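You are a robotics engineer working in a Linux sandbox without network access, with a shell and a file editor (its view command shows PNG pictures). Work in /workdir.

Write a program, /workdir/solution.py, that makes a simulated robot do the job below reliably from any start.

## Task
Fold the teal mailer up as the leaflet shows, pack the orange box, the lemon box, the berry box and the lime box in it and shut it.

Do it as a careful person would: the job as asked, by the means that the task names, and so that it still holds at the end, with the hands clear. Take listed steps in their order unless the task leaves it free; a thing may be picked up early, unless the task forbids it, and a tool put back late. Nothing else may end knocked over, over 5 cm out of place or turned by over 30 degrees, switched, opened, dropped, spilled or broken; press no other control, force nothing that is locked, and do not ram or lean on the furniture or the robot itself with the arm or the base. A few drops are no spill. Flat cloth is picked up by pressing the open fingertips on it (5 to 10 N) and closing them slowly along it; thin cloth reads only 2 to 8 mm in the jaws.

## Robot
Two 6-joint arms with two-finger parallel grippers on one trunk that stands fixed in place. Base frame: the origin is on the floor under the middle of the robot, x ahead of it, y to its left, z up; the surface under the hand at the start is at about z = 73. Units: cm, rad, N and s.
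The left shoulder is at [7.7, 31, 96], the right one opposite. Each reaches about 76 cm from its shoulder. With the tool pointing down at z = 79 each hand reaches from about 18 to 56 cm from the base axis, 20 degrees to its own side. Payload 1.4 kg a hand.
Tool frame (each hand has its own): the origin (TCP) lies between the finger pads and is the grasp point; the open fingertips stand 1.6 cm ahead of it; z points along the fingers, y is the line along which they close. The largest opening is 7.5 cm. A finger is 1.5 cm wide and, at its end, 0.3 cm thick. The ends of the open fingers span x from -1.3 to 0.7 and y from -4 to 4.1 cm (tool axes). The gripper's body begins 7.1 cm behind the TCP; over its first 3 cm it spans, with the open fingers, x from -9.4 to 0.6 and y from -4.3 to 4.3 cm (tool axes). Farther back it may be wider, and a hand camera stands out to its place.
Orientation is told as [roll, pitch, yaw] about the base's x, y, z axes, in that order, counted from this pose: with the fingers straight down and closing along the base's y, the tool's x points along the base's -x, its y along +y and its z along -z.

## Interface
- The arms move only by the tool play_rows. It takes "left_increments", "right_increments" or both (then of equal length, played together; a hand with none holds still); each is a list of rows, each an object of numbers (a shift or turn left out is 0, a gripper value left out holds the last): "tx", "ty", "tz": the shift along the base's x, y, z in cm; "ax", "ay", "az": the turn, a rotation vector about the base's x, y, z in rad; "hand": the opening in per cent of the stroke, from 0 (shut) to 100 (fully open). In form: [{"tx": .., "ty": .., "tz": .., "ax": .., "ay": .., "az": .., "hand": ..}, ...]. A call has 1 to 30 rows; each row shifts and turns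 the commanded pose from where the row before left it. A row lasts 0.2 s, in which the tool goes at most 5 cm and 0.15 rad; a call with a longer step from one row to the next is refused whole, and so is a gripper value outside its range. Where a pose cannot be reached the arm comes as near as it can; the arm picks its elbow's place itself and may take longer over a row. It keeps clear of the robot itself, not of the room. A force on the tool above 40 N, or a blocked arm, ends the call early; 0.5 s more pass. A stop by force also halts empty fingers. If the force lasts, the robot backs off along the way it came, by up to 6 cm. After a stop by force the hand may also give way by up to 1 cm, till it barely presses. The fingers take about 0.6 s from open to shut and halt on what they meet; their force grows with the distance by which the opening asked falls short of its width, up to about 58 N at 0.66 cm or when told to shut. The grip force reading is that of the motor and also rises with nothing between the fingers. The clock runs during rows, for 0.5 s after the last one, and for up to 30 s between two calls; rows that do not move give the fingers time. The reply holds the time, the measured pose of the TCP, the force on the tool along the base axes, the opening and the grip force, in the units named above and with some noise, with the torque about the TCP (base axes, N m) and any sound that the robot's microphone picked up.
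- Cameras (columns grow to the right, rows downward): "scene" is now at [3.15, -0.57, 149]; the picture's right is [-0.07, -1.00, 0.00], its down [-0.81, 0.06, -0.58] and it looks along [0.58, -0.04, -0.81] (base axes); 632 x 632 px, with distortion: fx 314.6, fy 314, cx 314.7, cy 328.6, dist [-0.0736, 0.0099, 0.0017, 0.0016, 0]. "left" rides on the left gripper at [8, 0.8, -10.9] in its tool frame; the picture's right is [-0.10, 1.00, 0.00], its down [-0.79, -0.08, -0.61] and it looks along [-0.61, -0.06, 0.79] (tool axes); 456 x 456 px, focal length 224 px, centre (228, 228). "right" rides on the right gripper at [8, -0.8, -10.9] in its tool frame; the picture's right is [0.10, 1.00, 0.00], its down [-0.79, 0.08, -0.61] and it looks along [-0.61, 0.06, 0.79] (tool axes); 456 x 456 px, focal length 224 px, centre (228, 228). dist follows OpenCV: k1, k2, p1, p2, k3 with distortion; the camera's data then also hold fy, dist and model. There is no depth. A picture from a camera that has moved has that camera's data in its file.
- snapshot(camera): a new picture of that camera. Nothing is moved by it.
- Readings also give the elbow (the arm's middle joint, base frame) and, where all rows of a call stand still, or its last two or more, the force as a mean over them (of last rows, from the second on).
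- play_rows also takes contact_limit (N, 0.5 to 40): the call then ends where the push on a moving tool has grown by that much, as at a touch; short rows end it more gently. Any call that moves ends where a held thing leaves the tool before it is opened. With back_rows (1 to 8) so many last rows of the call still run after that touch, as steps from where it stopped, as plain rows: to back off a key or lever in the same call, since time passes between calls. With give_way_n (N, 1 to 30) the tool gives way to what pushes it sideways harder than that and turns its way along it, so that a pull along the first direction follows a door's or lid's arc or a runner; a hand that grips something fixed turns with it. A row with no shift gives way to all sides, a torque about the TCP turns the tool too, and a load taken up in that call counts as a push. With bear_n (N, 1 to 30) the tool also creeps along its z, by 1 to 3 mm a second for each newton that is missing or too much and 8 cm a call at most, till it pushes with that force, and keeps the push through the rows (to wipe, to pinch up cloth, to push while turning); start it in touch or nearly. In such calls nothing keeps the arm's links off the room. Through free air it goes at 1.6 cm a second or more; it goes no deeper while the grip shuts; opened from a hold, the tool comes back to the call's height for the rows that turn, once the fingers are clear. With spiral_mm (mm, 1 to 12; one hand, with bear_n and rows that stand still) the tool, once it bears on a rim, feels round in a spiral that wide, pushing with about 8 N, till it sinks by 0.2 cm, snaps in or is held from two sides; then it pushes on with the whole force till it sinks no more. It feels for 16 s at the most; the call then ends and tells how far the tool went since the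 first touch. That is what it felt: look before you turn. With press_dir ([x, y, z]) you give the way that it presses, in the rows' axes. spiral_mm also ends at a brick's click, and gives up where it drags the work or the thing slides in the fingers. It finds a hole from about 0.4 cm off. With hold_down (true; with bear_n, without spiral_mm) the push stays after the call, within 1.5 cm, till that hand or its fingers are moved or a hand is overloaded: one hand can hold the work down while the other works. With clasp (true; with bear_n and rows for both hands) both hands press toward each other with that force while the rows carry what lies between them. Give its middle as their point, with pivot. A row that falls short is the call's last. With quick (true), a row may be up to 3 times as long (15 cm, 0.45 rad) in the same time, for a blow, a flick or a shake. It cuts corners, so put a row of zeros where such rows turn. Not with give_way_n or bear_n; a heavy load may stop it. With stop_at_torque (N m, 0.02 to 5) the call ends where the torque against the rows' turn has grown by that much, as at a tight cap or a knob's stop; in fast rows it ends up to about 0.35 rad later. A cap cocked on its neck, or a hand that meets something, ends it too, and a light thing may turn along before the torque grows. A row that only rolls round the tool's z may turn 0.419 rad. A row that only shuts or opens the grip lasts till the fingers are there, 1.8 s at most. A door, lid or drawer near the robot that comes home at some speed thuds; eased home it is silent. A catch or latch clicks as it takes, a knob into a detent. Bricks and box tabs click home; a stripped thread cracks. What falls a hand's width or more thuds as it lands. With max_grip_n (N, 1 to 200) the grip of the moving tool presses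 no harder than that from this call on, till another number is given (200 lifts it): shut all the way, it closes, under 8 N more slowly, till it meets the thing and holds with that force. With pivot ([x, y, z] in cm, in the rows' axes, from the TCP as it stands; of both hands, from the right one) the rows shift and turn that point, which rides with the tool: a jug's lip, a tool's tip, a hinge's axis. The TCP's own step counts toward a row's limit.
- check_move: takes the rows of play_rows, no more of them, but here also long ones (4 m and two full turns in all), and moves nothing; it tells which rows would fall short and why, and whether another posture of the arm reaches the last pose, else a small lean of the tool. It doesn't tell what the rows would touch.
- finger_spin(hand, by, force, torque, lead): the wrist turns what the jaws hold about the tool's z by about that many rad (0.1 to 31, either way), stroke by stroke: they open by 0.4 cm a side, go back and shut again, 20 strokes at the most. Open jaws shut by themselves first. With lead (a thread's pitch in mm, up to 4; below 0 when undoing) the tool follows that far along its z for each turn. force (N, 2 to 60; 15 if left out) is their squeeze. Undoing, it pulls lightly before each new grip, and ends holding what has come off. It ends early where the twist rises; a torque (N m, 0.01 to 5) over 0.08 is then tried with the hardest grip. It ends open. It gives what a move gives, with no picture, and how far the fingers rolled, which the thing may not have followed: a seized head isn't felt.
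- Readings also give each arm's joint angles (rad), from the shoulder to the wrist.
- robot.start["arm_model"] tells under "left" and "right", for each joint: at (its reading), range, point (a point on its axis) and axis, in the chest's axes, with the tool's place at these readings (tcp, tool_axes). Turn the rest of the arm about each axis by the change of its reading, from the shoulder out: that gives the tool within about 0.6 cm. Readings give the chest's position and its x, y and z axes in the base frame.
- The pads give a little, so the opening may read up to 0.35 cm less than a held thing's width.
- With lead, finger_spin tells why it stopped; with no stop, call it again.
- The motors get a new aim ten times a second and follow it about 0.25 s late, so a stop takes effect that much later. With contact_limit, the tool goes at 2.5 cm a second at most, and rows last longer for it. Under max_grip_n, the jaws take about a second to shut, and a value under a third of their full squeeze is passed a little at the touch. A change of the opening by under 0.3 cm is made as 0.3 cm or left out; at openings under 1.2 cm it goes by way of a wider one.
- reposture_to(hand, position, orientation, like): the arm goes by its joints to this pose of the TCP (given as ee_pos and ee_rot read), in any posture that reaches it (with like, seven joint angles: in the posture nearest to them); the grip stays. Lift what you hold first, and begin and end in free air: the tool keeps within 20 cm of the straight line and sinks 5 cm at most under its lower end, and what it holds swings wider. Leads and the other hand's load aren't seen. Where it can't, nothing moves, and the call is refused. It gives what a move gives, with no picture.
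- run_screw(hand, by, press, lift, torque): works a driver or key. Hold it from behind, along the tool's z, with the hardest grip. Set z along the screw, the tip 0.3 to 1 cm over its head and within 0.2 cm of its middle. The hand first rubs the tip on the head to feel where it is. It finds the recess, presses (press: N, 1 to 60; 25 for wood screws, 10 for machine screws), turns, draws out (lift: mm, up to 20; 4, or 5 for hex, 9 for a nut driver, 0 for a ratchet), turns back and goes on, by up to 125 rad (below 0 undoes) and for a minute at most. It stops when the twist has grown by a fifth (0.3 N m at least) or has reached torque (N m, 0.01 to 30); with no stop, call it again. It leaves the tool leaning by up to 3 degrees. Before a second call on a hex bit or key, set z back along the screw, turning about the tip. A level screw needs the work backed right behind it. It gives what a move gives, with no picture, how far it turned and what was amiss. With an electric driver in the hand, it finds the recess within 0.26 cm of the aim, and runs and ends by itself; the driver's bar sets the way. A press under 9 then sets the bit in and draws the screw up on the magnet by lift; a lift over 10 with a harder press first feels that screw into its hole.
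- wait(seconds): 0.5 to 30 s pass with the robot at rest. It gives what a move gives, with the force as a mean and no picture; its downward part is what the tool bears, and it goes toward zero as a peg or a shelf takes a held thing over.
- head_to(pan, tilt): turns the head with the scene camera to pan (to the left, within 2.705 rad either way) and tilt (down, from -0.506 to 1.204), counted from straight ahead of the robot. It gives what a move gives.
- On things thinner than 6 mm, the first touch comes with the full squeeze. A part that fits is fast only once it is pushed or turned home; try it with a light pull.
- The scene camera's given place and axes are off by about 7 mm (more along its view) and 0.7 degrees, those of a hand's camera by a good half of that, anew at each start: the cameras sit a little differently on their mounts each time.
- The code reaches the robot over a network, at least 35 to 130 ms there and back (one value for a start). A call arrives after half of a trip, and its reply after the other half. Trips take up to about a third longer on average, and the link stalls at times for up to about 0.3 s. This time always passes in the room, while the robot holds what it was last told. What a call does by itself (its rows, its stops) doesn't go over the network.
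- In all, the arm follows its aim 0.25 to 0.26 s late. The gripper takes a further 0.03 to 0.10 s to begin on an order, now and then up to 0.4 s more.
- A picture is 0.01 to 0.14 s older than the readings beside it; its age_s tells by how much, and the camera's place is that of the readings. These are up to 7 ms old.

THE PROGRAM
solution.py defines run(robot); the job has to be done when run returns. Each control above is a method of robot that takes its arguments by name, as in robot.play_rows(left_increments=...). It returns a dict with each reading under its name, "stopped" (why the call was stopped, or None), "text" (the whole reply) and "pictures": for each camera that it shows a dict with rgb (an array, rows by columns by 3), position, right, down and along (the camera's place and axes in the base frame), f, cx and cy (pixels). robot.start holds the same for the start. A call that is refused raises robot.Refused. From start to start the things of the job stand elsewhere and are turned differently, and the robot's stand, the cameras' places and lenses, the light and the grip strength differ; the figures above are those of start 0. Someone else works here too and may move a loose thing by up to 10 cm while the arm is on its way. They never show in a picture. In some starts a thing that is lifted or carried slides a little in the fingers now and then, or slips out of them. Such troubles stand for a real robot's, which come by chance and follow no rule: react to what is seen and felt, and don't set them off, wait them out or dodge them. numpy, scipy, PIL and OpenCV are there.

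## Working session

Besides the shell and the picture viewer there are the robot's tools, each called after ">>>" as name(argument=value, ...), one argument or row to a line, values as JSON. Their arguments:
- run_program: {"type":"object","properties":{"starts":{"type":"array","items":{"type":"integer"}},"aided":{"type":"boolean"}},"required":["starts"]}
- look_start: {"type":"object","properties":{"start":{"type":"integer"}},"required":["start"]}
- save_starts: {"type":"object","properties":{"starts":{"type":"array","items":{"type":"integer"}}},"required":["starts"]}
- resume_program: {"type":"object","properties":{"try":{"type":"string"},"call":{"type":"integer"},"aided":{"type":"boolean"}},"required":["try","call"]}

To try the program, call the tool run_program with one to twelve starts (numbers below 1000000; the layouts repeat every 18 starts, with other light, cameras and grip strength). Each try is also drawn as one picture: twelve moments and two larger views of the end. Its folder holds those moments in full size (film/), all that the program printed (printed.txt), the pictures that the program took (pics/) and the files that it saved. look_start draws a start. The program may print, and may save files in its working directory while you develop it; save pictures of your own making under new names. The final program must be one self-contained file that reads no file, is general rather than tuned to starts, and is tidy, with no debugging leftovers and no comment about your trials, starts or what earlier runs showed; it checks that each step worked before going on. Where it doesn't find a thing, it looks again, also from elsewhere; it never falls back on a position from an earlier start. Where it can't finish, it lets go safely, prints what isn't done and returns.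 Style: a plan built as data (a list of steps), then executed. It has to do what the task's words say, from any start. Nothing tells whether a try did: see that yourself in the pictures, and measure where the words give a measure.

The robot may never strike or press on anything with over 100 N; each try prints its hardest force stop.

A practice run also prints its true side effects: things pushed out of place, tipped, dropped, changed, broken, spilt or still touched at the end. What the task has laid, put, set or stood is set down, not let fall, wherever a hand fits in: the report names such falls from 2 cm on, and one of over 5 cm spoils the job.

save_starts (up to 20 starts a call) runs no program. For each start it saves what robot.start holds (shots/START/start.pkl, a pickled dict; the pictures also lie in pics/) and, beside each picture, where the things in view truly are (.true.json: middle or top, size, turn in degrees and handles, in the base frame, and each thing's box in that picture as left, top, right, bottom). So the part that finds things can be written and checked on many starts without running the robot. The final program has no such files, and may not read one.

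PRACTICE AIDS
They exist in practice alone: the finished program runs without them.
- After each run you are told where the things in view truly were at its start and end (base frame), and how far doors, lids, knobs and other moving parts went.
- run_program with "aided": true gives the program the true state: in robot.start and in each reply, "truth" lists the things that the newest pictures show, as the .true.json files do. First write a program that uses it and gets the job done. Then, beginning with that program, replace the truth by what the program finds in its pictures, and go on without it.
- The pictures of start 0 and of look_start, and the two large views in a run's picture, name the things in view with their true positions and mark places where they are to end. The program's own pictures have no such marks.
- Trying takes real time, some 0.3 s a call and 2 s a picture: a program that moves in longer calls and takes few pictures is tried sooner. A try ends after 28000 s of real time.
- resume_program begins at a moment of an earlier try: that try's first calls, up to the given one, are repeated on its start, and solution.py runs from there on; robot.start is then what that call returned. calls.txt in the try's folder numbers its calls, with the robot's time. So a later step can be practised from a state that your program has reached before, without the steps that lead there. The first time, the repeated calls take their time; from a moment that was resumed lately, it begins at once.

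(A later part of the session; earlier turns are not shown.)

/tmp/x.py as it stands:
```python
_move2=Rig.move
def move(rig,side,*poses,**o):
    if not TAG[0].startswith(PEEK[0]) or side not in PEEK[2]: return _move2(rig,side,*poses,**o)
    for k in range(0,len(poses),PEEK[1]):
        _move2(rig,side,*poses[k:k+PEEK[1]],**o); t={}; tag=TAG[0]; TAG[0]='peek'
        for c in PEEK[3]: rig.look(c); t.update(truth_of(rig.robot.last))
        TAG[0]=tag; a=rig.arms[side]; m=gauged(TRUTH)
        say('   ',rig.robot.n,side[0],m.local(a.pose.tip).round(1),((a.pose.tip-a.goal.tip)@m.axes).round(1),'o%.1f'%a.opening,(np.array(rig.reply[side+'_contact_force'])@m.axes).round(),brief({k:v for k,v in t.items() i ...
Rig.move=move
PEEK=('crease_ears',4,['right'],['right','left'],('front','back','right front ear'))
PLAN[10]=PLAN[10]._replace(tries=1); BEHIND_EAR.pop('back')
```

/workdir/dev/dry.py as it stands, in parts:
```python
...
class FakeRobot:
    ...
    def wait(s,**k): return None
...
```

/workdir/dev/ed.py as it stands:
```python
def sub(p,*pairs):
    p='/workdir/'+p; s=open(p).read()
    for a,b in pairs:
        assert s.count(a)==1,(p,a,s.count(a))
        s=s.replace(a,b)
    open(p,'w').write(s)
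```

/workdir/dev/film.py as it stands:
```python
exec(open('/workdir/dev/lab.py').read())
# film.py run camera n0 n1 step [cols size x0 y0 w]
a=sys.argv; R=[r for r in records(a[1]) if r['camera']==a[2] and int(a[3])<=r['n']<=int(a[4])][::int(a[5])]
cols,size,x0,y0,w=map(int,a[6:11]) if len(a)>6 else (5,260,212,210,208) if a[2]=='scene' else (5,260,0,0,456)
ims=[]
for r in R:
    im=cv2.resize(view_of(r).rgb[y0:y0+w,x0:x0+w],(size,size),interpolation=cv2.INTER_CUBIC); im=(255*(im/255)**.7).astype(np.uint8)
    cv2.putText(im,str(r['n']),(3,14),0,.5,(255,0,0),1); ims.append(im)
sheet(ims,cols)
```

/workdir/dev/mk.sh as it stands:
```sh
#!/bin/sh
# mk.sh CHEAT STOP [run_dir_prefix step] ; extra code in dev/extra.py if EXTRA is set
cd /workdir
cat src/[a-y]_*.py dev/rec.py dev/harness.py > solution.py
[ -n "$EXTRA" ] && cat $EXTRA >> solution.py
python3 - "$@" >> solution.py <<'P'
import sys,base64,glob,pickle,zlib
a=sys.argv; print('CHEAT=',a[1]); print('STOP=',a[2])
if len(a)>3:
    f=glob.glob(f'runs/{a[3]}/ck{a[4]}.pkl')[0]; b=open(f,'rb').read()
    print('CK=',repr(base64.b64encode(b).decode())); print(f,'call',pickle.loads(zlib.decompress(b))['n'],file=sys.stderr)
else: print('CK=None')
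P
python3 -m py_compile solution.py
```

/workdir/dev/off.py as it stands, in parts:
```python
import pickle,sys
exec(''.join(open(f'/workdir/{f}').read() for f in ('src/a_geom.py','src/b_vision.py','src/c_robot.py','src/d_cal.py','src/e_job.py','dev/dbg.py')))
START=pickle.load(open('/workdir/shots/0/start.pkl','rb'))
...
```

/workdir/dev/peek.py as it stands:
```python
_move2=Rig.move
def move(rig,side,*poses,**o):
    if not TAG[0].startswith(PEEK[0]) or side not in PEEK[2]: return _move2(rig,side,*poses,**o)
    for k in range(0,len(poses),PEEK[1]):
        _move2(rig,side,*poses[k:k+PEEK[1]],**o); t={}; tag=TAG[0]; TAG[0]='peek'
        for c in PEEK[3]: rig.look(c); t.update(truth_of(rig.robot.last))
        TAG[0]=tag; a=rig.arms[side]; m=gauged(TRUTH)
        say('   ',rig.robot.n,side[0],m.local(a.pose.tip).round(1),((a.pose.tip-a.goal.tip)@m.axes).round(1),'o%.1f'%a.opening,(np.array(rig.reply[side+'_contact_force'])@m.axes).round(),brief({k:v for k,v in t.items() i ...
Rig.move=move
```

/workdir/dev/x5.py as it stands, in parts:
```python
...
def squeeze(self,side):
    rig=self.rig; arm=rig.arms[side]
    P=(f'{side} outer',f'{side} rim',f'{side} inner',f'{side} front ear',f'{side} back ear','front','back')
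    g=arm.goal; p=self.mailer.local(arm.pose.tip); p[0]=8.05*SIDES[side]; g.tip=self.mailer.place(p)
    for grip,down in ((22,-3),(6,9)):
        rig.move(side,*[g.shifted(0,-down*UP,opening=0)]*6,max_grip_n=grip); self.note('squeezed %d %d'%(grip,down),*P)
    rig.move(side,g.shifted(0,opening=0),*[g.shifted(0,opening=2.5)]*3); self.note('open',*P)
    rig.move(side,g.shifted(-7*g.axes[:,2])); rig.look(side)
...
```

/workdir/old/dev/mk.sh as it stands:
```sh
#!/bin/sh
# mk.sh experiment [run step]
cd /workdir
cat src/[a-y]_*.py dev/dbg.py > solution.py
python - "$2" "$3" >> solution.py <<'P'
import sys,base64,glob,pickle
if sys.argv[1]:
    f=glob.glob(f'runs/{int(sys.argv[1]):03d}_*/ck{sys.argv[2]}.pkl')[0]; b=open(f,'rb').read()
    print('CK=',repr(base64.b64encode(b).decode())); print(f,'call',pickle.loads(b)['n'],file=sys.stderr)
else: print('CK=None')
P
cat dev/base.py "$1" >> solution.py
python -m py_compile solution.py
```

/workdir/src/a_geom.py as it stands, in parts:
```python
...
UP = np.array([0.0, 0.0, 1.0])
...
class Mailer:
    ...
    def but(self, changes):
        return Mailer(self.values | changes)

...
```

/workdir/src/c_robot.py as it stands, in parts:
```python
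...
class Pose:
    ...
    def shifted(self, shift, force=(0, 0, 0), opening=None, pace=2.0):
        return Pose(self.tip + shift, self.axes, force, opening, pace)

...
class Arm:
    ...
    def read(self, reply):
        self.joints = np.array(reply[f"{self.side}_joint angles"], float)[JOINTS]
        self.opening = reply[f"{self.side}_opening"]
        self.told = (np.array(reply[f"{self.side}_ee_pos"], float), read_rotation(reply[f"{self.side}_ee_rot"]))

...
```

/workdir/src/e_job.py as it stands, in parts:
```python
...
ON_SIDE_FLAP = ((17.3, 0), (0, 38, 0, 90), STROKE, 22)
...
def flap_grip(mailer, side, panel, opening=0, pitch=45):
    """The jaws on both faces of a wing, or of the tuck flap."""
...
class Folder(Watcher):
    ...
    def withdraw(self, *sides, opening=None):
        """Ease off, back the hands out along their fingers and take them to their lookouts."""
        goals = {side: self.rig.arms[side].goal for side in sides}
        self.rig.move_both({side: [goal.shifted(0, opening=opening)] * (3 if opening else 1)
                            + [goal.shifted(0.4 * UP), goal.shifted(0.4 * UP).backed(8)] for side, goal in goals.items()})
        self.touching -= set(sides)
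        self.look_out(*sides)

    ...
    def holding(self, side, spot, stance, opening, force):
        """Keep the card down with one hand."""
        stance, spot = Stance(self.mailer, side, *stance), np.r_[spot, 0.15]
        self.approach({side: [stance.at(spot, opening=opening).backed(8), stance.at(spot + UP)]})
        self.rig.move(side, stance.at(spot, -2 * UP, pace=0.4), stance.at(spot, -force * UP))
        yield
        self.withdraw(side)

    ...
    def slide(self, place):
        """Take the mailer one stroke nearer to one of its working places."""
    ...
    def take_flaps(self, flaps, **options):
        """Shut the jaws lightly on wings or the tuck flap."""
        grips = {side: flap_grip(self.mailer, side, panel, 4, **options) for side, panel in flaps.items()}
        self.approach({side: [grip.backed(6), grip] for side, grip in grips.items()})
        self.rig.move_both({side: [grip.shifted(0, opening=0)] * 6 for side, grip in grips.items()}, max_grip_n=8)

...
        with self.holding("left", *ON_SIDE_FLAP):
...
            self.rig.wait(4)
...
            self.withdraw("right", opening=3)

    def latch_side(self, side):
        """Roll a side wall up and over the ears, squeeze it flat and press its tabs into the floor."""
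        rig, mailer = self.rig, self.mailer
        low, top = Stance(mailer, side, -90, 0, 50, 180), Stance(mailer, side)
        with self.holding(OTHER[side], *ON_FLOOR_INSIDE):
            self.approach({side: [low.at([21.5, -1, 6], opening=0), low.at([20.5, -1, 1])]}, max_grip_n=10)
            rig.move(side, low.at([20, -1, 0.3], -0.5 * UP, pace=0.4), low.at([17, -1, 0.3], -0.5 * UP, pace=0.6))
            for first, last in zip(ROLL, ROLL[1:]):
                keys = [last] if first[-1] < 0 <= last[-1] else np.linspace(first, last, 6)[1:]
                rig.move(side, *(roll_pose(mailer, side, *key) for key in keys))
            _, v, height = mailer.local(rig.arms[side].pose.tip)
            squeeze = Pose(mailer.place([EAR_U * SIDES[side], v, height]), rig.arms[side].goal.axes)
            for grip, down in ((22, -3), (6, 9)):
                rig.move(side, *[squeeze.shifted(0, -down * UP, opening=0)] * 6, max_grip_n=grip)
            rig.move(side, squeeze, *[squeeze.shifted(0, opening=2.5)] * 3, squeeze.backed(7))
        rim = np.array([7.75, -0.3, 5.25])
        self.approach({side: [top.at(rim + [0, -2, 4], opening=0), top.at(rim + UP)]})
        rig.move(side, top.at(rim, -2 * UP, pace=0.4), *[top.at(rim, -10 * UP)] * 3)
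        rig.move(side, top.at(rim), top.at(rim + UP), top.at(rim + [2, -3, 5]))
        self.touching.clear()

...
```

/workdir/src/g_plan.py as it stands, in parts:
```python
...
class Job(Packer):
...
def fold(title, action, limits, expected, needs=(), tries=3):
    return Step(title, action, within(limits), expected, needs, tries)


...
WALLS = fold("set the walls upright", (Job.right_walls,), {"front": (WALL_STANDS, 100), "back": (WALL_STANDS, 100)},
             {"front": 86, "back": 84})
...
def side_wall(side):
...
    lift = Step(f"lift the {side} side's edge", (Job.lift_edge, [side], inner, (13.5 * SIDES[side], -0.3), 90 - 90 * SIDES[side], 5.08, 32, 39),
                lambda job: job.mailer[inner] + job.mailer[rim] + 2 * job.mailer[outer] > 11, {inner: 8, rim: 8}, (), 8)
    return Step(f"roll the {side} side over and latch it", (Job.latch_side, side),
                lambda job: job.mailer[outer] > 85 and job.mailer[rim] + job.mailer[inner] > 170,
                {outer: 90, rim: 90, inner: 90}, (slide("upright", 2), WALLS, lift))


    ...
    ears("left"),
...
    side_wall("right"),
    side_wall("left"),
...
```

>>> resume_program(
  try="084_start0",
  call=228,
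  aided=true,
)

```text
start 0: the program ran to its end; ended at 596 s after 108 calls; force stops 0; side effects: none; picture: runs/088_start0/film.png
truly, at the start (base frame, cm): teal mailer middle [37.1, -0.8, 73.1], turned -73.0 degrees; orange box middle [58.7, 29.6, 73.9], turned -70.0 degrees; teal mailer inside top [37.4, -0.7, 73.2], turned -73.0 degrees; lemon box middle [55.3, -36.3, 73.9], turned -177.0 degrees; berry box middle [52.1, 15.4, 74.1], turned 45.0 degrees; lime box middle [53.8, -25.6, 73.9], turned -147.0 degrees; teal mailer right front ear middle [33.1, -12.6, 73.1], turned to -0.0 degrees (shut 90.0, open 0.0); teal mailer right inner wall middle [41.8, -16.3, 73.1], turned to -0.0 degrees (shut 90.0, open 0.0); teal mailer right wall top middle [41.1, -13.7, 73.1], turned to -0.0 degrees (shut 90.0, open 0.0); teal mailer right outer wall middle [40.2, -11.1, 73.1], turned to -0.0 degrees (shut 90.0, open 0.0); teal mailer right back ear middle [47.0, -8.3, 73.1], turned to 0.0 degrees (shut 90.0, open 0.0); teal mailer front wall middle [30.0, -2.9, 73.1], turned to -0.0 degrees (shut 90.0, open 0.0); teal mailer back wall middle [44.1, 1.4, 73.1], turned to -0.0 degrees (shut 90.0, open 0.0); mill crank middle [44.0, 50.3, 76.1], turned -90.0 degrees; teal mailer right lid wing middle [54.0, -5.3, 73.1], turned to 0.0 degrees (shut 90.0, open 0.0); ring burr middle [38.5, 58.5, 74.3], turned -120.0 degrees
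truly, at the end (base frame, cm): teal mailer middle [39.0, -2.9, 73.1], turned -68.0 degrees; orange box middle [58.7, 29.6, 73.9], turned -70.0 degrees; teal mailer inside top [39.4, -2.7, 73.2], turned -68.0 degrees; lemon box middle [55.3, -36.3, 73.9], turned -177.0 degrees; berry box middle [37.5, 27.1, 73.9], turned 0.0 degrees; lime box middle [37.7, -28.4, 73.9], turned -180.0 degrees; cracked liner middle [44.5, -49.0, 81.7], turned 90.0 degrees; flask cup middle [42.5, -65.0, 89.6], turned -90.0 degrees; mill crank middle [44.0, 50.3, 76.1], turned -90.0 degrees; ring burr middle [38.5, 58.5, 74.3], turned -120.0 degrees; domed thumb nut middle [50.0, 47.0, 75.0], turned 90.0 degrees; flask casing middle [42.5, -65.0, 80.5], turned -90.0 degrees; parts board middle [50.0, 50.0, 74.1], turned -90.0 degrees; setting wheel middle [50.0, 53.3, 74.4], turned 90.0 degrees; mill spindle middle [56.0, 53.5, 80.0], turned 90.0 degrees; cone burr middle [56.0, 47.0, 75.1], turned 90.0 degrees
truly, parts that move: teal mailer right front ear turns from 90 (shut) to 0 (open) degrees: -0 at the start, -12 to 148.6 on the way, 87.7 at the end; teal mailer right inner wall turns from 90 (shut) to 0 (open) degrees: -0 at the start, -0 to 0.6 on the way, 0.1 at the end; teal mailer right wall top turns from 90 (shut) to 0 (open) degrees: -0 at the start, -0.5 to -0 on the way, -0.1 at the end; teal mailer right outer wall turns from 90 (shut) to 0 (open) degrees: -0 at the start, -0.7 to 0.7 on the way, 0.7 at the end; teal mailer right back ear turns from 90 (shut) to 0 (open) degrees: 0 at the start, -1.2 to 153.5 on the way, 90.7 at the end; teal mailer front wall turns from 90 (shut) to 0 (open) degrees: -0 at the start, -0 to 88.2 on the way, 81.4 at the end; teal mailer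 back wall turns from 90 (shut) to 0 (open) degrees: -0 at the start, -0 to 88.1 on the way, 82.8 at the end; teal mailer right lid wing turns from 90 (shut) to 0 (open) degrees: 0 at the start, 0 to 20.8 on the way, 18.9 at the end
flatten the right wing: the right hand cannot reach [48.4 -8.9 83.9]
flatten the right wing: the right hand cannot reach [48.4 -9.  83.9]
FAILED 12 could not flatten the right wing
c 336 cpu 30 {'flatten_wing right': 3}
```

```bash
cd /workdir && cat runs/088_start0/log.txt | cut -c1-200
```

```text
== 10 c229
[c229 t364] crease_ears right
     -> front=83 back=75 tuck=-6 lfe=-13 lw=-4 rfe=89 rbe=91 rw=18 x=42.6 y=-0.7 yaw=-86 ERR lw-5
== 11 c257
[c257 t434] crease_ears left
     -> front=82 back=76 tuck=-2 lfe=94 lbe=94 lw=-2 rbe=88 ERR lfe+5 lbe+7
== 12 c284
[c284 t509] slide upright
     -> tuck=-4 lbe=92 rfe=93 rbe=96 x=42.0 y=-0.5 yaw=-88 ERR lfe+5 lbe+5 rfe+5
[c296 t527] flatten_wing right
     -> back=86 tuck=-1 lfe=84 lbe=84 lw=2 rfe=89 rbe=94 rw=18 x=39.8 y=-2.7 yaw=-68 ERR 
[c311 t553] flatten_wing right
     !! c318 the right hand cannot reach [48.4 -8.9 83.9] 
     -> back=85 tuck=1 rfe=91 rw=19 ERR 
[c323 t570] flatten_wing right
     !! c330 the right hand cannot reach [48.4 -9.  83.9] 
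     -> back=84 tuck=3 rw=18 ERR rbe+4
FAILED 12 could not flatten the right wing
```

```bash
cd /workdir && python3 - <<'E'
exec(open('dev/ed.py').read())
s=open('src/e_job.py').read()
a=s.index('    def flatten_wing'); b=s.index('    def latch_side')
s=s[:a]+'''    def flatten_wing(self):
        """Bend the raised wing back level with the lid, out of the side wall's way."""
        grips = [flap_grip(self.mailer.but({"right wing": angle, "back": back}), "right", "right wing", pitch=40)
                 for angle, back in ((0, 85), (-20, 88), (0, 86))]
        with self.holding("left", *ON_SIDE_FLAP):
            self.take_flaps({"right": "right wing"}, pitch=40)
            self.rig.move("right", *grips[:2])
            self.rig.wait(4)
            self.rig.move("right", grips[2])
            self.withdraw("right", opening=3)

'''+s[b:]
open('src/e_job.py','w').write(s)
sub('src/g_plan.py',
("""    inner, rim, outer, wing = (f"{side} {part}" for part in ("inner", "rim", "outer", "wing"))
    flat_wing = fold(f"flatten the {wing}", (Job.flatten_wing, side), {wing: (-30, 12)}, {wing: 3, "back": 85})
""","""    inner, rim, outer = (f"{side} {part}" for part in ("inner", "rim", "outer"))
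"""),
("""(slide("upright"), flat_wing, WALLS, lift))""","""(slide("upright", 2), WALLS, lift))"""),
("""    side_wall("right"),""","""    fold("flatten the right wing", (Job.flatten_wing,), {"right wing": (-30, 11)}, {"right wing": 3, "back": 84}, (slide("upright", 2),)),
    side_wall("right"),"""))
E
sh dev/mk.sh 0 15 088_start0 12
```

```text
runs/088_start0/ck12.pkl call 284
```

>>> resume_program(
  try="088_start0",
  call=284,
  aided=true,
)

```text
start 0: the program ran to its end; ended at 811 s after 172 calls; force stops 0; side effects: none; picture: runs/089_start0/film.png
truly, at the start (base frame, cm): teal mailer middle [37.1, -0.8, 73.1], turned -73.0 degrees; orange box middle [58.7, 29.6, 73.9], turned -70.0 degrees; teal mailer inside top [37.4, -0.7, 73.2], turned -73.0 degrees; lemon box middle [55.3, -36.3, 73.9], turned -177.0 degrees; berry box middle [52.1, 15.4, 74.1], turned 45.0 degrees; lime box middle [53.8, -25.6, 73.9], turned -147.0 degrees; teal mailer right front ear middle [33.1, -12.6, 73.1], turned to -0.0 degrees (shut 90.0, open 0.0); teal mailer right inner wall middle [41.8, -16.3, 73.1], turned to -0.0 degrees (shut 90.0, open 0.0); teal mailer right wall top middle [41.1, -13.7, 73.1], turned to -0.0 degrees (shut 90.0, open 0.0); teal mailer right outer wall middle [40.2, -11.1, 73.1], turned to -0.0 degrees (shut 90.0, open 0.0); teal mailer right back ear middle [47.0, -8.3, 73.1], turned to 0.0 degrees (shut 90.0, open 0.0); teal mailer front wall middle [30.0, -2.9, 73.1], turned to -0.0 degrees (shut 90.0, open 0.0); teal mailer back wall middle [44.1, 1.4, 73.1], turned to -0.0 degrees (shut 90.0, open 0.0); mill crank middle [44.0, 50.3, 76.1], turned -90.0 degrees; teal mailer right lid wing middle [54.0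, -5.3, 73.1], turned to 0.0 degrees (shut 90.0, open 0.0); ring burr middle [38.5, 58.5, 74.3], turned -120.0 degrees
truly, at the end (base frame, cm): teal mailer middle [41.9, 0.2, 73.1], turned -87.0 degrees; orange box middle [58.7, 29.6, 73.9], turned -70.0 degrees; teal mailer inside top [42.3, 0.2, 73.2], turned -87.0 degrees; lemon box middle [55.3, -36.3, 73.9], turned -177.0 degrees; berry box middle [37.5, 27.1, 73.9], turned 0.0 degrees; lime box middle [37.7, -28.4, 73.9], turned -180.0 degrees; cracked liner middle [44.5, -49.0, 81.7], turned 90.0 degrees; flask cup middle [42.5, -65.0, 89.6], turned -90.0 degrees; mill crank middle [44.0, 50.3, 76.1], turned -90.0 degrees; ring burr middle [38.5, 58.5, 74.3], turned -120.0 degrees; domed thumb nut middle [50.0, 47.0, 75.0], turned 90.0 degrees; flask casing middle [42.5, -65.0, 80.5], turned -90.0 degrees; parts board middle [50.0, 50.0, 74.1], turned -90.0 degrees; setting wheel middle [50.0, 53.3, 74.4], turned 90.0 degrees; mill spindle middle [56.0, 53.5, 80.0], turned 90.0 degrees; teal mailer left inner wall middle [40.9, 16.4, 73.2], turned to 0.4 degrees (shut 90.0, open 0.0)
truly, parts that move: teal mailer right front ear turns from 90 (shut) to 0 (open) degrees: -0 at the start, -12 to 148.6 on the way, 87.9 at the end; teal mailer right inner wall turns from 90 (shut) to 0 (open) degrees: -0 at the start, -0 to 107.9 on the way, 57.8 at the end; teal mailer right wall top turns from 90 (shut) to 0 (open) degrees: -0 at the start, -0.5 to 92.9 on the way, 45.1 at the end; teal mailer right outer wall turns from 90 (shut) to 0 (open) degrees: -0 at the start, -0.7 to 90.6 on the way, 16 at the end; teal mailer right back ear turns from 90 (shut) to 0 (open) degrees: 0 at the start, -1.2 to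 153.5 on the way, 90.8 at the end; teal mailer front wall turns from 90 (shut) to 0 (open) degrees: -0 at the start, -0 to 88.2 on the way, 88.1 at the end; teal mailer back wall turns from 90 (shut) to 0 (open) degrees: -0 at the start, -0 to 84.5 on the way, 79.9 at the end; teal mailer right lid wing turns from 90 (shut) to 0 (open) degrees: 0 at the start, -20.1 to 20.4 on the way, -0.2 at the end
FAILED 13 could not roll the right side over and latch it
c 456 cpu 32 {'lift_edge right inner': 2, 'latch_side right': 3}
```

```bash
cd /workdir && cat runs/089_start0/log.txt | cut -c1-220
```

```text
== 12 c285
[c285 t510] flatten_wing
     -> front=82 back=86 lfe=94 lbe=92 lw=-3 rfe=91 rbe=96 rw=-3 x=42.6 y=-0.7 yaw=-86 ERR lfe+5 rbe+5
== 13 c307
[c307 t542] lift_edge right inner
  o7.46 z-0.28 a0  o6.93 z-0.26 a0  o6.86 z-0.45 a9  o6.36 z-0.33 a16  o4.60 z-0.70 a7  o7.48 z0.21 a7     -> front=87 back=84 rfe=89 rbe=95 rr=4 ri=4 x=42.0 y=0.5 ERR lfe+4 lbe+6
[c325 t576] lift_edge right inner
  o7.48 z-0.26 a7  o6.82 z-0.24 a7  o6.78 z-0.46 a15  o6.45 z-0.38 a24  o5.65 z-0.42 a30  o7.46 z0.32 a14     -> rr=8 ri=8 ERR lfe+4 lbe+6 rr+6 ri-6
[c343 t609] latch_side right
     -> back=87 lfe=90 rfe=83 rbe=92 ro=52 rr=54 ri=54 ERR lbe+5 rfe-5 rr+9 ri-7
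[c381 t675] latch_side right
     -> back=85 lfe=87 rfe=85 rbe=94 ro=34 rr=56 ri=56 rw=-1 x=42.6 ERR lbe+5 rr+10
[c419 t740] latch_side right
     -> front=89 back=83 lfe=89 rfe=89 ro=18 rr=56 ri=56 rw=-4 ERR lbe+6 rr+11
FAILED 13 could not roll the right side over and latch it
```

```bash
cd /workdir && (cat dev/peek.py; echo "PEEK=('latch_side',6,['right'],['scene','left'],('x','y','yaw','right outer','right rim','right inner'))"; echo "PLAN[13]=PLAN[13]._replace(tries=1)") > /tmp/x.py
EXTRA=/tmp/x.py sh dev/mk.sh 0 14 089_start0 13; grep -l "click" runs/0[2-7]*/printed.txt runs/0[2-7]*/log.txt 2>/dev/null | tr '\n' ' '
```

```text
runs/058_start5/printed.txt runs/061_start5/printed.txt runs/089_start0/ck13.pkl call 307
```

>>> resume_program(
  try="089_start0",
  call=306,
  aided=true,
)

```text
start 0: the program ran to its end; ended at 682 s after 106 calls; force stops 0; side effects: none; picture: runs/090_start0/film.png
truly, at the start (base frame, cm): teal mailer middle [37.1, -0.8, 73.1], turned -73.0 degrees; orange box middle [58.7, 29.6, 73.9], turned -70.0 degrees; teal mailer inside top [37.4, -0.7, 73.2], turned -73.0 degrees; lemon box middle [55.3, -36.3, 73.9], turned -177.0 degrees; berry box middle [52.1, 15.4, 74.1], turned 45.0 degrees; lime box middle [53.8, -25.6, 73.9], turned -147.0 degrees; teal mailer right front ear middle [33.1, -12.6, 73.1], turned to -0.0 degrees (shut 90.0, open 0.0); teal mailer right inner wall middle [41.8, -16.3, 73.1], turned to -0.0 degrees (shut 90.0, open 0.0); teal mailer right wall top middle [41.1, -13.7, 73.1], turned to -0.0 degrees (shut 90.0, open 0.0); teal mailer right outer wall middle [40.2, -11.1, 73.1], turned to -0.0 degrees (shut 90.0, open 0.0); teal mailer right back ear middle [47.0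, -8.3, 73.1], turned to 0.0 degrees (shut 90.0, open 0.0); teal mailer front wall middle [30.0, -2.9, 73.1], turned to -0.0 degrees (shut 90.0, open 0.0); teal mailer back wall middle [44.1, 1.4, 73.1], turned to -0.0 degrees (shut 90.0, open 0.0); mill crank middle [44.0, 50.3, 76.1], turned -90.0 degrees; teal mailer right lid wing middle [54.0, -5.3, 73.1], turned to 0.0 degrees (shut 90.0, open 0.0); ring burr middle [38.5, 58.5, 74.3], turned -120.0 degrees
truly, at the end (base frame, cm): teal mailer middle [41.9, -0.1, 73.1], turned -85.0 degrees; orange box middle [58.7, 29.6, 73.9], turned -70.0 degrees; teal mailer inside top [42.3, -0.1, 73.2], turned -85.0 degrees; lemon box middle [55.3, -36.3, 73.9], turned -177.0 degrees; berry box middle [37.5, 27.1, 73.9], turned 0.0 degrees; lime box middle [37.7, -28.4, 73.9], turned -180.0 degrees; cracked liner middle [44.5, -49.0, 81.7], turned 90.0 degrees; flask cup middle [42.5, -65.0, 89.6], turned -90.0 degrees; mill crank middle [44.0, 50.3, 76.1], turned -90.0 degrees; ring burr middle [38.5, 58.5, 74.3], turned -120.0 degrees; flask casing middle [42.5, -65.0, 80.5], turned -90.0 degrees; domed thumb nut middle [50.0, 47.0, 75.0], turned 90.0 degrees; parts board middle [50.0, 50.0, 74.1], turned -90.0 degrees; setting wheel middle [50.0, 53.3, 74.4], turned 90.0 degrees; mill spindle middle [56.0, 53.5, 80.0], turned 90.0 degrees; teal mailer left inner wall middle [40.6, 16.0, 73.1], turned to 0.5 degrees (shut 90.0, open 0.0)
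truly, parts that move: teal mailer right front ear turns from 90 (shut) to 0 (open) degrees: -0 at the start, -0 to 120.9 on the way, 87.9 at the end; teal mailer right inner wall turns from 90 (shut) to 0 (open) degrees: -0 at the start, -0 to 107.7 on the way, 61.1 at the end; teal mailer right wall top turns from 90 (shut) to 0 (open) degrees: -0 at the start, -0.5 to 90.4 on the way, 45 at the end; teal mailer right outer wall turns from 90 (shut) to 0 (open) degrees: -0 at the start, -0.2 to 91 on the way, 51.7 at the end; teal mailer right back ear turns from 90 (shut) to 0 (open) degrees: 0 at the start, 0 to 100.2 on the way, 91 at the end; teal mailer front wall turns from 90 (shut) to 0 (open) degrees: -0 at the start, -0 to 84.4 on the way, 84.4 at the end; teal mailer back wall turns from 90 (shut) to 0 (open) degrees: -0 at the start, -0 to 84.1 on the way, 84.1 at the end; teal mailer right lid wing turns from 90 (shut) to 0 (open) degrees: 0 at the start, -20.1 to 20.2 on the way, -0.2 at the end
FAILED 13 could not roll the right side over and latch it
c 413 cpu 16 {'lift_edge right inner': 2}
```

```bash
cd /workdir && cat runs/090_start0/log.txt | cut -c1-220; python3 dev/film.py 090 scene 345 420 1 5 260 260 250 150
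```

```text
== 13 c308
[c308 t542] lift_edge right inner
  o7.46 z-0.19 a0  o6.86 z-0.25 a0  o6.80 z-0.43 a8  o6.49 z-0.41 a15  o5.70 z-0.45 a26  o7.50 z0.16 a6     -> front=84 back=84 lfe=94 lbe=93 lw=-2 rfe=89 rbe=94 rr=4 ri=4 rw=-3 x=42.2 y=-0.3 yaw=-85 ERR lfe+6 lbe+7
[c326 t570] lift_edge right inner
  o7.50 z-0.20 a6  o6.84 z-0.25 a7  o6.58 z-0.47 a16  o6.20 z-0.39 a24  o5.63 z-0.41 a35  o7.48 z0.29 a17     -> front=86 rfe=87 rr=9 ri=9 y=0.2 ERR lfe+6 lbe+6 rr+9 ri-8
[c344 t604] latch_side right
    359 r [17.4 -0.8  0.1] [ 0.4  0.1 -0.2] o0.0 [ 2.  4. -2.] x=41.7 y=0.0 yaw=-86 ri=19 rr=2
    362 r [14.9 -1.   3.5] [-0.  -0.1 -0. ] o0.0 [ 2.  3. -2.] x=41.7 y=0.0 yaw=-86 ri=25 rr=7 ro=21
    365 r [11.8 -0.5  7. ] [-0.   0.1 -0.1] o0.0 [ 1.  4. -2.] x=41.7 y=0.0 yaw=-86 ri=25 rr=6 ro=56
    368 r [ 7.3 -0.5  7.8] [-0.1 -0.  -0.1] o0.0 [ 1.  2. -1.] x=41.7 y=0.0 yaw=-86 ri=25 rr=6 ro=90
    371 r [ 7.7 -0.5  6.4] [-0.3  0.   0. ] o3.5 [1. 0. 2.] x=41.7 y=0.0 yaw=-86 rr=10 ri=31 ro=90
    374 r [ 7.  -0.5  4.9] [ 0.1  0.1 -0.1] o5.5 [-0.  2. -0.] x=41.7 y=0.0 yaw=-86 rr=32 ri=45 ro=91
    377 r [ 6.5 -0.3  5. ] [-0.   0.3  0.2] o4.3 [ 1. -1. -0.] x=41.7 y=0.0 yaw=-86 rr=46 ri=48 ro=91
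    380 r [ 6.6 -0.3  3.8] [-0.   0.2  0.1] o3.4 [ 1. -2.  2.] x=41.7 y=0.0 yaw=-86 rr=71 ri=51 ro=90
    383 r [ 7.1 -0.1  2.5] [0.1 0.5 0.3] o2.5 [ 2. -3.  3.] x=41.7 y=0.0 yaw=-86 ri=63 rr=86 ro=90
    386 r [ 7.7 -0.2  2. ] [0.2 0.4 0.2] o1.8 [1. 0. 2.] x=41.7 y=0.0 yaw=-86 ri=72 ro=90 rr=90
    389 r [ 8.2 -0.2  2.1] [0.2 0.2 0.1] o0.6 [-1.  1. -2.] x=41.8 y=0.0 yaw=-85 ri=108 ro=90 rr=73
    392 r [ 8.1 -0.5  1.9] [ 0.1 -0.1 -0.1] o0.6 [-1.  1.  8.] x=41.8 y=0.0 yaw=-85 ri=106 ro=90 rr=74
    395 r [ 7.7 -4.6  7.6] [-0.2  0.1  0.1] o2.5 [-0.  3. -0.] x=41.8 y=0.0 yaw=-85 rr=73 ri=105 ro=90
    405 r [ 7.3 -0.9  5. ] [-0.3 -0.3 -0.3] o0.0 [ 0. -3. 10.] x=41.9 y=-0.1 yaw=-85 ri=74 rr=44 ro=56
    408 r [ 9.5 -3.8 10.3] [-0.  -0.2  0.1] o0.0 [-2.  3. -0.] x=41.9 y=-0.1 yaw=-85 ri=61 rr=45 ro=52
     -> back=85 rfe=83 ro=52 rr=54 ri=54 ERR lfe+6 lbe+6 rfe-4 rr+9 ri-7
FAILED 13 could not roll the right side over and latch it
```

View /tmp/g.png

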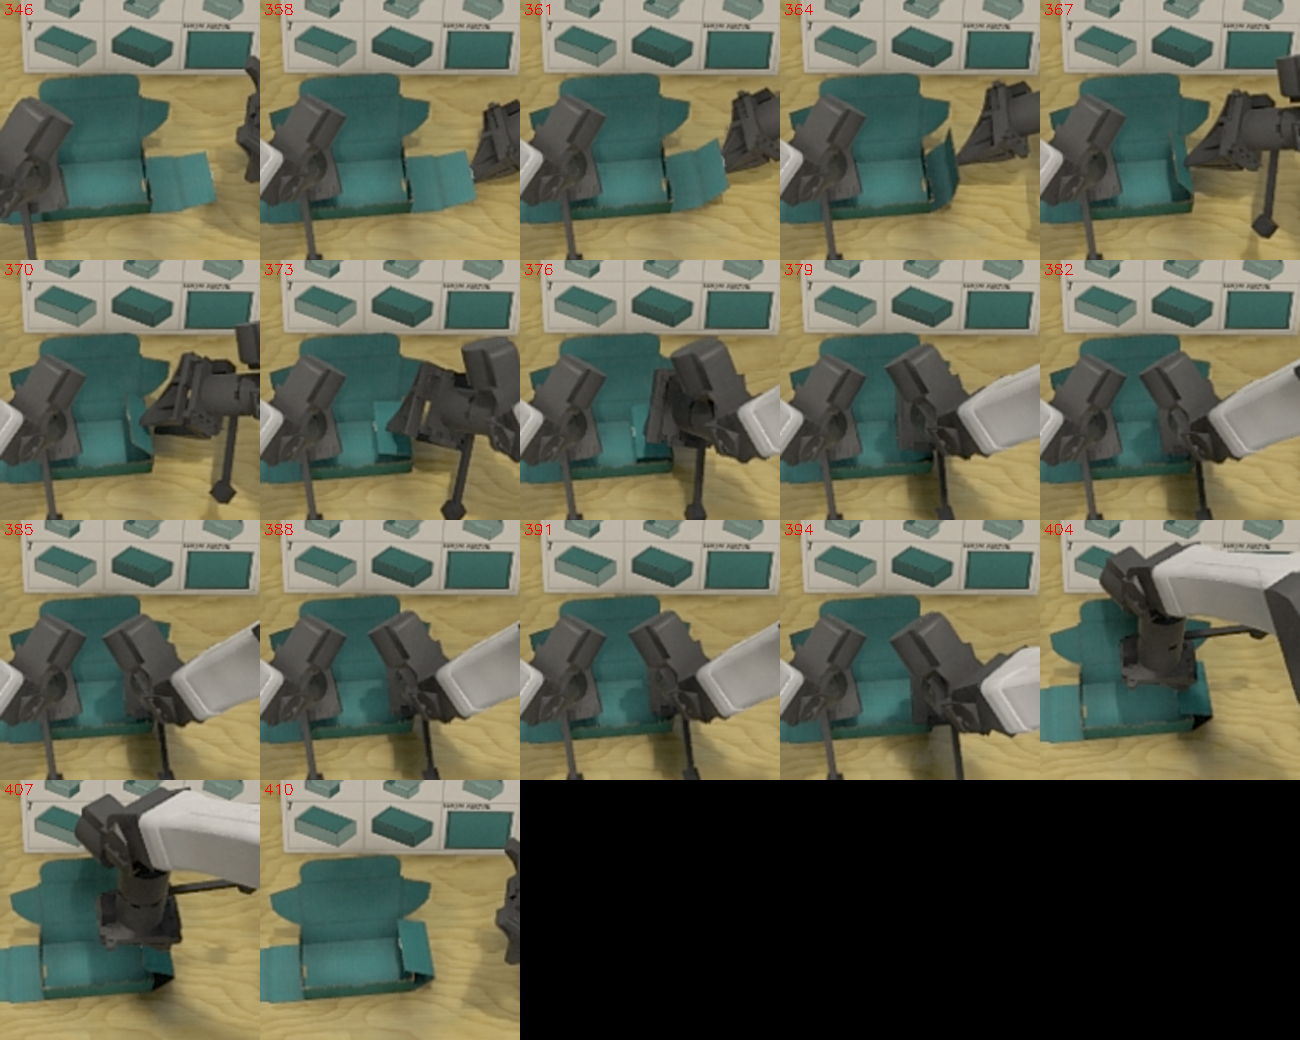

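```bash
cd /workdir && ls runs/061_start5 | head; tail -30 runs/058_start5/printed.txt | cut -c1-200; echo; tail -25 runs/061_start5/printed.txt | cut -c1-200; grep -ln "squeeze\|rim" dev/x*.py dev/job.py
```

```text
calls.txt
ck48.pkl
ck49.pkl
ck50.pkl
ck51.pkl
ck52.pkl
ck53.pkl
ck54.pkl
ck55.pkl
ck56.pkl
[44 c267] press right
   pressed 2  R(7.7 -0.1 5.1|-0.1 -0.1 -0.2 o0.0 g20 F-1 0 3) 89.4 84.4 94.7 89.3 nan 83.6 83.7
   SOUND heard click
   TEXT heard: click
   pressed 8  R(7.6 -0.2 4.9|-0.1 -0.2 -0.3 o0.0 g20 F1 0 10) 89.4 88.9 90.2 89.4 89.4 87.7 87.7
   pressed 15  R(7.7 -0.2 4.8|-0.1 -0.2 -0.4 o0.0 g20 F-0 -1 16) 89.4 90.2 88.9 nan nan 88 88
   pressed 24  R(7.7 -0.3 4.8|-0.1 -0.3 -0.5 o0.0 g20 F-0 -0 27) 89.4 92.3 86.9 nan nan 88 88
['stopped', 'text', 'time_s', 'chest position', 'chest axes', 'head pan, tilt', 'truth', 'pictures']
   off  R(8.6 -0.3 8.3|0.8 -0.3 -1.0 o0.0 g20 F1 -1 -5) 89.4 92.3 86.9 nan nan 88 88
[45 c282] pushwall right front
   peek x=38 y=0.1 yaw=-84 lfe=83.7 lbe=82.3 front=88.6 rr=92.2 ri=87 ro=89.4 back=88
   top  R(5.4 -5.1 4.1|-0.2 -0.0 0.0 o0.0 g20 F-1 -3 0) 88.8
   see x=38 y=0.1 yaw=-84 rr=92.2 lfe=83.7 ri=87 ro=89.4 lbe=82.3 rfe=89.4 front=88.8 rw=-2.7 back=88.1 rbe=89.4
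[46 c297] pushwall right back
TROUBLE the right hand cannot reach [ 48.4 -10.6  80.3] None

[48 c300] tow right 41.5
   see x=40.7 y=0.5 yaw=-89 rr=90.8 ri=88.3 ro=89.4 rw=-2.7 front=88.8 back=88.1 lfe=83.7 lbe=82.3
[49 c308] ramp left left inner
 p32 o7.0>6.8 a10 p32 o7.0>6.5 a16.7   dbg 317 left 4 [[0.3, -0.4, 0.0], [0.3, -0.4, 0.0], [0.3, -0.4, -0.0], [0.3, -0.5, -0.0]] [39.96, 16.11, 76.02] [0.7, -1.3, 0.7] 4.52 0.0 other [0.6, -0.1, -0.6]
   dbg 318 left 2 [[-2.8, 0.2, -2.6], [-2.8, 0.2, -2.6]] [39.53, 15.89, 75.83] [0.4, 0.1, 2.2] 3.92 0.0 other [1.4, 0.2, -0.1] stopped in row 1 (left hand): the held thing left the tool; the comman
 p32 o7.0>3.8 a4.1 -> 7
   see x=40.8 y=-0.6 yaw=-89 rr=90.8 ri=88.3 ro=89.4 rw=-2.7 front=90.9 back=88.3 lfe=84 lbe=82.2 li=7
 p32 o6.8>6.7 a17.3 p32 o6.8>6.5 a25.4 p32 o6.8>5.8 a29.8 -> 13.3
   see x=40.8 y=-0.7 yaw=-89 rr=90.8 ri=88.4 ro=89.4 rw=-2.7 front=91.4 back=88.4 lfe=84.1 lbe=82.2 li=13.3
[50 c333] rest left [51 c334] see    see x=40.8 y=-0.7 yaw=-89 rr=90.8 ri=88.4 ro=89.4 rw=-2.6 front=91.4 back=88.4 lfe=84.1 lbe=82.2 li=13.3
[52 c335] hold right (3.3, 0) [53 c336] roll left
   92/95  L(-6.5 -0.3 5.0|0.0 0.3 0.2 o4.2 g0 F-1 -2 0) 90.5 49.5 38.8 90 90 90.1 88.5
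   90/125  L(-6.8 -0.2 3.8|-0.1 0.3 0.2 o3.3 g0 F-1 -1 2) 87.8 81.4 39 89.3 89.3 90.1 88.5
   90/150  L(-7.1 -0.1 2.4|0.0 0.4 0.2 o2.5 g1 F-2 -2 1) 89.7 101.6 44.5 89.5 89.4 90.1 88.5
   90/162  L(-7.7 -0.0 2.2|-0.2 0.5 0.4 o1.7 g1 F1 1 2) 90.4 103 56.9 89.9 89.9 90.1 88.5
[54 c347] squeeze left
   squeezed 22 -3  L(-8.0 0.1 2.3|0.0 0.1 0.2 o0.6 g16 F1 -1 -1) 89.9 72.5 107.7 89.5 89.5 90.1 88.5
   squeezed 6 9  L(-8.2 -0.0 2.2|-0.2 -0.0 0.0 o0.6 g6 F2 1 6) 89.6 77.6 102.8 89.4 89.4 90.1 88.5
   open  L(-8.2 0.1 2.3|-0.2 0.1 0.2 o2.5 g0 F1 1 -1) 89.5 80.7 98.4 89.4 89.4 90.1 88.5
[55 c352] press left
   SOUND heard click
   pressed  L(-7.7 -0.2 4.8|0.0 -0.2 -0.5 o0.0 g38 F-1 -2 10) 89.5 90.2 88.9 89.4 89.4 90.1 nan
[56 c360] withdraw right [57 c362] see    see x=41.2 y=-0.5 yaw=-89 rr=90.7 ri=88.5 ro=89.4 rw=-2.6 front=90.1 back=89.3 lfe=89.4 lbe=89.4 li=88.9 lr=90.3 lo=89.4
[58 call 363] end
dev/x5.py
```

```bash
cd /workdir && python3 - <<'E'
exec(open('dev/ed.py').read())
sub('src/e_job.py',
("""            for grip, down in ((22, -3), (6, 9)):
                rig.move(side, *[squeeze.shifted(0, -down * UP, opening=0)] * 6, max_grip_n=grip)
""","""            for grip, down, sink in ((22, -3, 0), (6, 9, 0), (6, 14, .5), (6, 18, 1), (10, 0, 0), (10, 22, 1)):
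                rig.move(side, *[squeeze.shifted(-sink * UP, -down * UP, opening=0)] * 6, max_grip_n=grip)
"""))
E
(cat dev/peek.py; echo "PEEK=('latch_side',6,['right'],['scene','left'],('right outer','right rim','right inner'))"; echo "PLAN[13]=PLAN[13]._replace(tries=1)") > /tmp/x.py
EXTRA=/tmp/x.py sh dev/mk.sh 0 14 089_start0 13
```

```text
runs/089_start0/ck13.pkl call 307
```

>>> resume_program(
  try="089_start0",
  call=306,
  aided=true,
)

```text
start 0: the program ran to its end; ended at 690 s after 116 calls; force stops 0; side effects: none; picture: runs/091_start0/film.png
truly, at the start (base frame, cm): teal mailer middle [37.1, -0.8, 73.1], turned -73.0 degrees; orange box middle [58.7, 29.6, 73.9], turned -70.0 degrees; teal mailer inside top [37.4, -0.7, 73.2], turned -73.0 degrees; lemon box middle [55.3, -36.3, 73.9], turned -177.0 degrees; berry box middle [52.1, 15.4, 74.1], turned 45.0 degrees; lime box middle [53.8, -25.6, 73.9], turned -147.0 degrees; teal mailer right front ear middle [33.1, -12.6, 73.1], turned to -0.0 degrees (shut 90.0, open 0.0); teal mailer right inner wall middle [41.8, -16.3, 73.1], turned to -0.0 degrees (shut 90.0, open 0.0); teal mailer right wall top middle [41.1, -13.7, 73.1], turned to -0.0 degrees (shut 90.0, open 0.0); teal mailer right outer wall middle [40.2, -11.1, 73.1], turned to -0.0 degrees (shut 90.0, open 0.0); teal mailer right back ear middle [47.0, -8.3, 73.1], turned to 0.0 degrees (shut 90.0, open 0.0); teal mailer front wall middle [30.0, -2.9, 73.1], turned to -0.0 degrees (shut 90.0, open 0.0); teal mailer back wall middle [44.1, 1.4, 73.1], turned to -0.0 degrees (shut 90.0, open 0.0); mill crank middle [44.0, 50.3, 76.1], turned -90.0 degrees; teal mailer right lid wing middle [54.0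, -5.3, 73.1], turned to 0.0 degrees (shut 90.0, open 0.0); ring burr middle [38.5, 58.5, 74.3], turned -120.0 degrees
truly, at the end (base frame, cm): teal mailer middle [41.7, 0.2, 73.1], turned -89.0 degrees; orange box middle [58.7, 29.6, 73.9], turned -70.0 degrees; teal mailer inside top [42.1, 0.2, 73.2], turned -89.0 degrees; lemon box middle [55.3, -36.3, 73.9], turned -177.0 degrees; berry box middle [37.5, 27.1, 73.9], turned 0.0 degrees; lime box middle [37.7, -28.4, 73.9], turned -180.0 degrees; cracked liner middle [44.5, -49.0, 81.7], turned 90.0 degrees; flask cup middle [42.5, -65.0, 89.6], turned -90.0 degrees; mill crank middle [44.0, 50.3, 76.1], turned -90.0 degrees; ring burr middle [38.5, 58.5, 74.3], turned -120.0 degrees; domed thumb nut middle [50.0, 47.0, 75.0], turned 90.0 degrees; flask casing middle [42.5, -65.0, 80.5], turned -90.0 degrees; parts board middle [50.0, 50.0, 74.1], turned -90.0 degrees; setting wheel middle [50.0, 53.3, 74.4], turned 90.0 degrees; mill spindle middle [56.0, 53.5, 80.0], turned 90.0 degrees; teal mailer left inner wall middle [41.4, 16.4, 73.1], turned to 0.6 degrees (shut 90.0, open 0.0)
truly, parts that move: teal mailer right front ear turns from 90 (shut) to 0 (open) degrees: -0 at the start, -0 to 109.2 on the way, 89.4 at the end; teal mailer right inner wall turns from 90 (shut) to 0 (open) degrees: -0 at the start, -0 to 107.7 on the way, 84.5 at the end; teal mailer right wall top turns from 90 (shut) to 0 (open) degrees: -0 at the start, -0.5 to 94.6 on the way, 94.6 at the end; teal mailer right outer wall turns from 90 (shut) to 0 (open) degrees: -0 at the start, -0.2 to 90.6 on the way, 89.4 at the end; teal mailer right back ear turns from 90 (shut) to 0 (open) degrees: 0 at the start, 0 to 90.9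 on the way, 89.4 at the end; teal mailer front wall turns from 90 (shut) to 0 (open) degrees: -0 at the start, -0 to 88.1 on the way, 88.1 at the end; teal mailer back wall turns from 90 (shut) to 0 (open) degrees: -0 at the start, -0 to 88 on the way, 88 at the end; teal mailer right lid wing turns from 90 (shut) to 0 (open) degrees: 0 at the start, -0.2 to 0 on the way, -0.2 at the end
DONE 14
c 423 cpu 17 {'lift_edge right inner': 2}
```

```bash
cd /workdir && cat runs/091_start0/log.txt | cut -c1-220 | tail -16
```

```text
    373 r [ 7.1 -0.2  5.1] [0.1 0.3 0. ] o5.4 [ 0.  3. -1.] rr=40 ri=37 ro=91
    376 r [ 6.5 -0.2  4.9] [-0.   0.3  0.2] o4.2 [ 2. -2. -1.] rr=57 ri=37 ro=90
    379 r [ 6.7 -0.1  3.9] [0.1 0.4 0.3] o3.3 [ 1. -0.  2.] rr=78 ri=42 ro=90
    382 r [ 7.1 -0.   2.6] [0.  0.4 0.4] o2.5 [ 1. -2.  2.] ri=59 rr=88 ro=90
    385 r [ 7.7 -0.1  2.1] [0.2 0.4 0.3] o1.8 [-1.  1.  2.] ri=70 ro=90 rr=91
    388 r [8.2 0.  2.3] [0.1 0.3 0.2] o0.6 [-0.  3. -4.] ri=108 ro=90 rr=73
    391 r [ 8.  -0.2  2. ] [ 0.  0. -0.] o0.6 [-1.  2.  7.] ri=104 ro=90 rr=77
     heard 392 click
    394 r [ 8.  -0.9  0.5] [ 0.  -0.6 -1.1] o0.6 [-2.  2. 12.] ro=90 ri=90 rr=91
    397 r [ 8.1 -1.   0. ] [ 0.1 -0.8 -1.1] o0.6 [-1. -0. 19.] ro=90 ri=88 rr=93
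    400 r [ 8.2 -0.4  1.1] [ 0.2 -0.4 -1. ] o0.6 [-2.  3. -8.] ro=90 ri=88 rr=93
    403 r [ 8.3 -1.4 -0.4] [ 0.5 -1.7 -1.5] o0.6 [ 1. -2. 24.] ro=90 ri=88 rr=92
    406 r [ 7.8 -3.8  7.8] [-0.2  0.2  0.2] o2.4 [-2.  3. -1.] rr=91 ri=88 ro=89
    415 r [ 7.6 -0.3  4.8] [ 0.1 -0.4 -0.4] o0.0 [-1.  1. 11.] rr=94 ri=85 ro=90
    418 r [ 9.6 -3.1 10. ] [ 0.1 -0.2 -0.3] o0.0 [-1.  2. -1.] rr=95 ro=89 ri=84
     -> front=94 back=91 lbe=91 rfe=97 rbe=100 ro=86 rr=88 ri=88 y=0.3 yaw=-89 ERR lfe+7 lbe+5 rfe+8 rr-6
```

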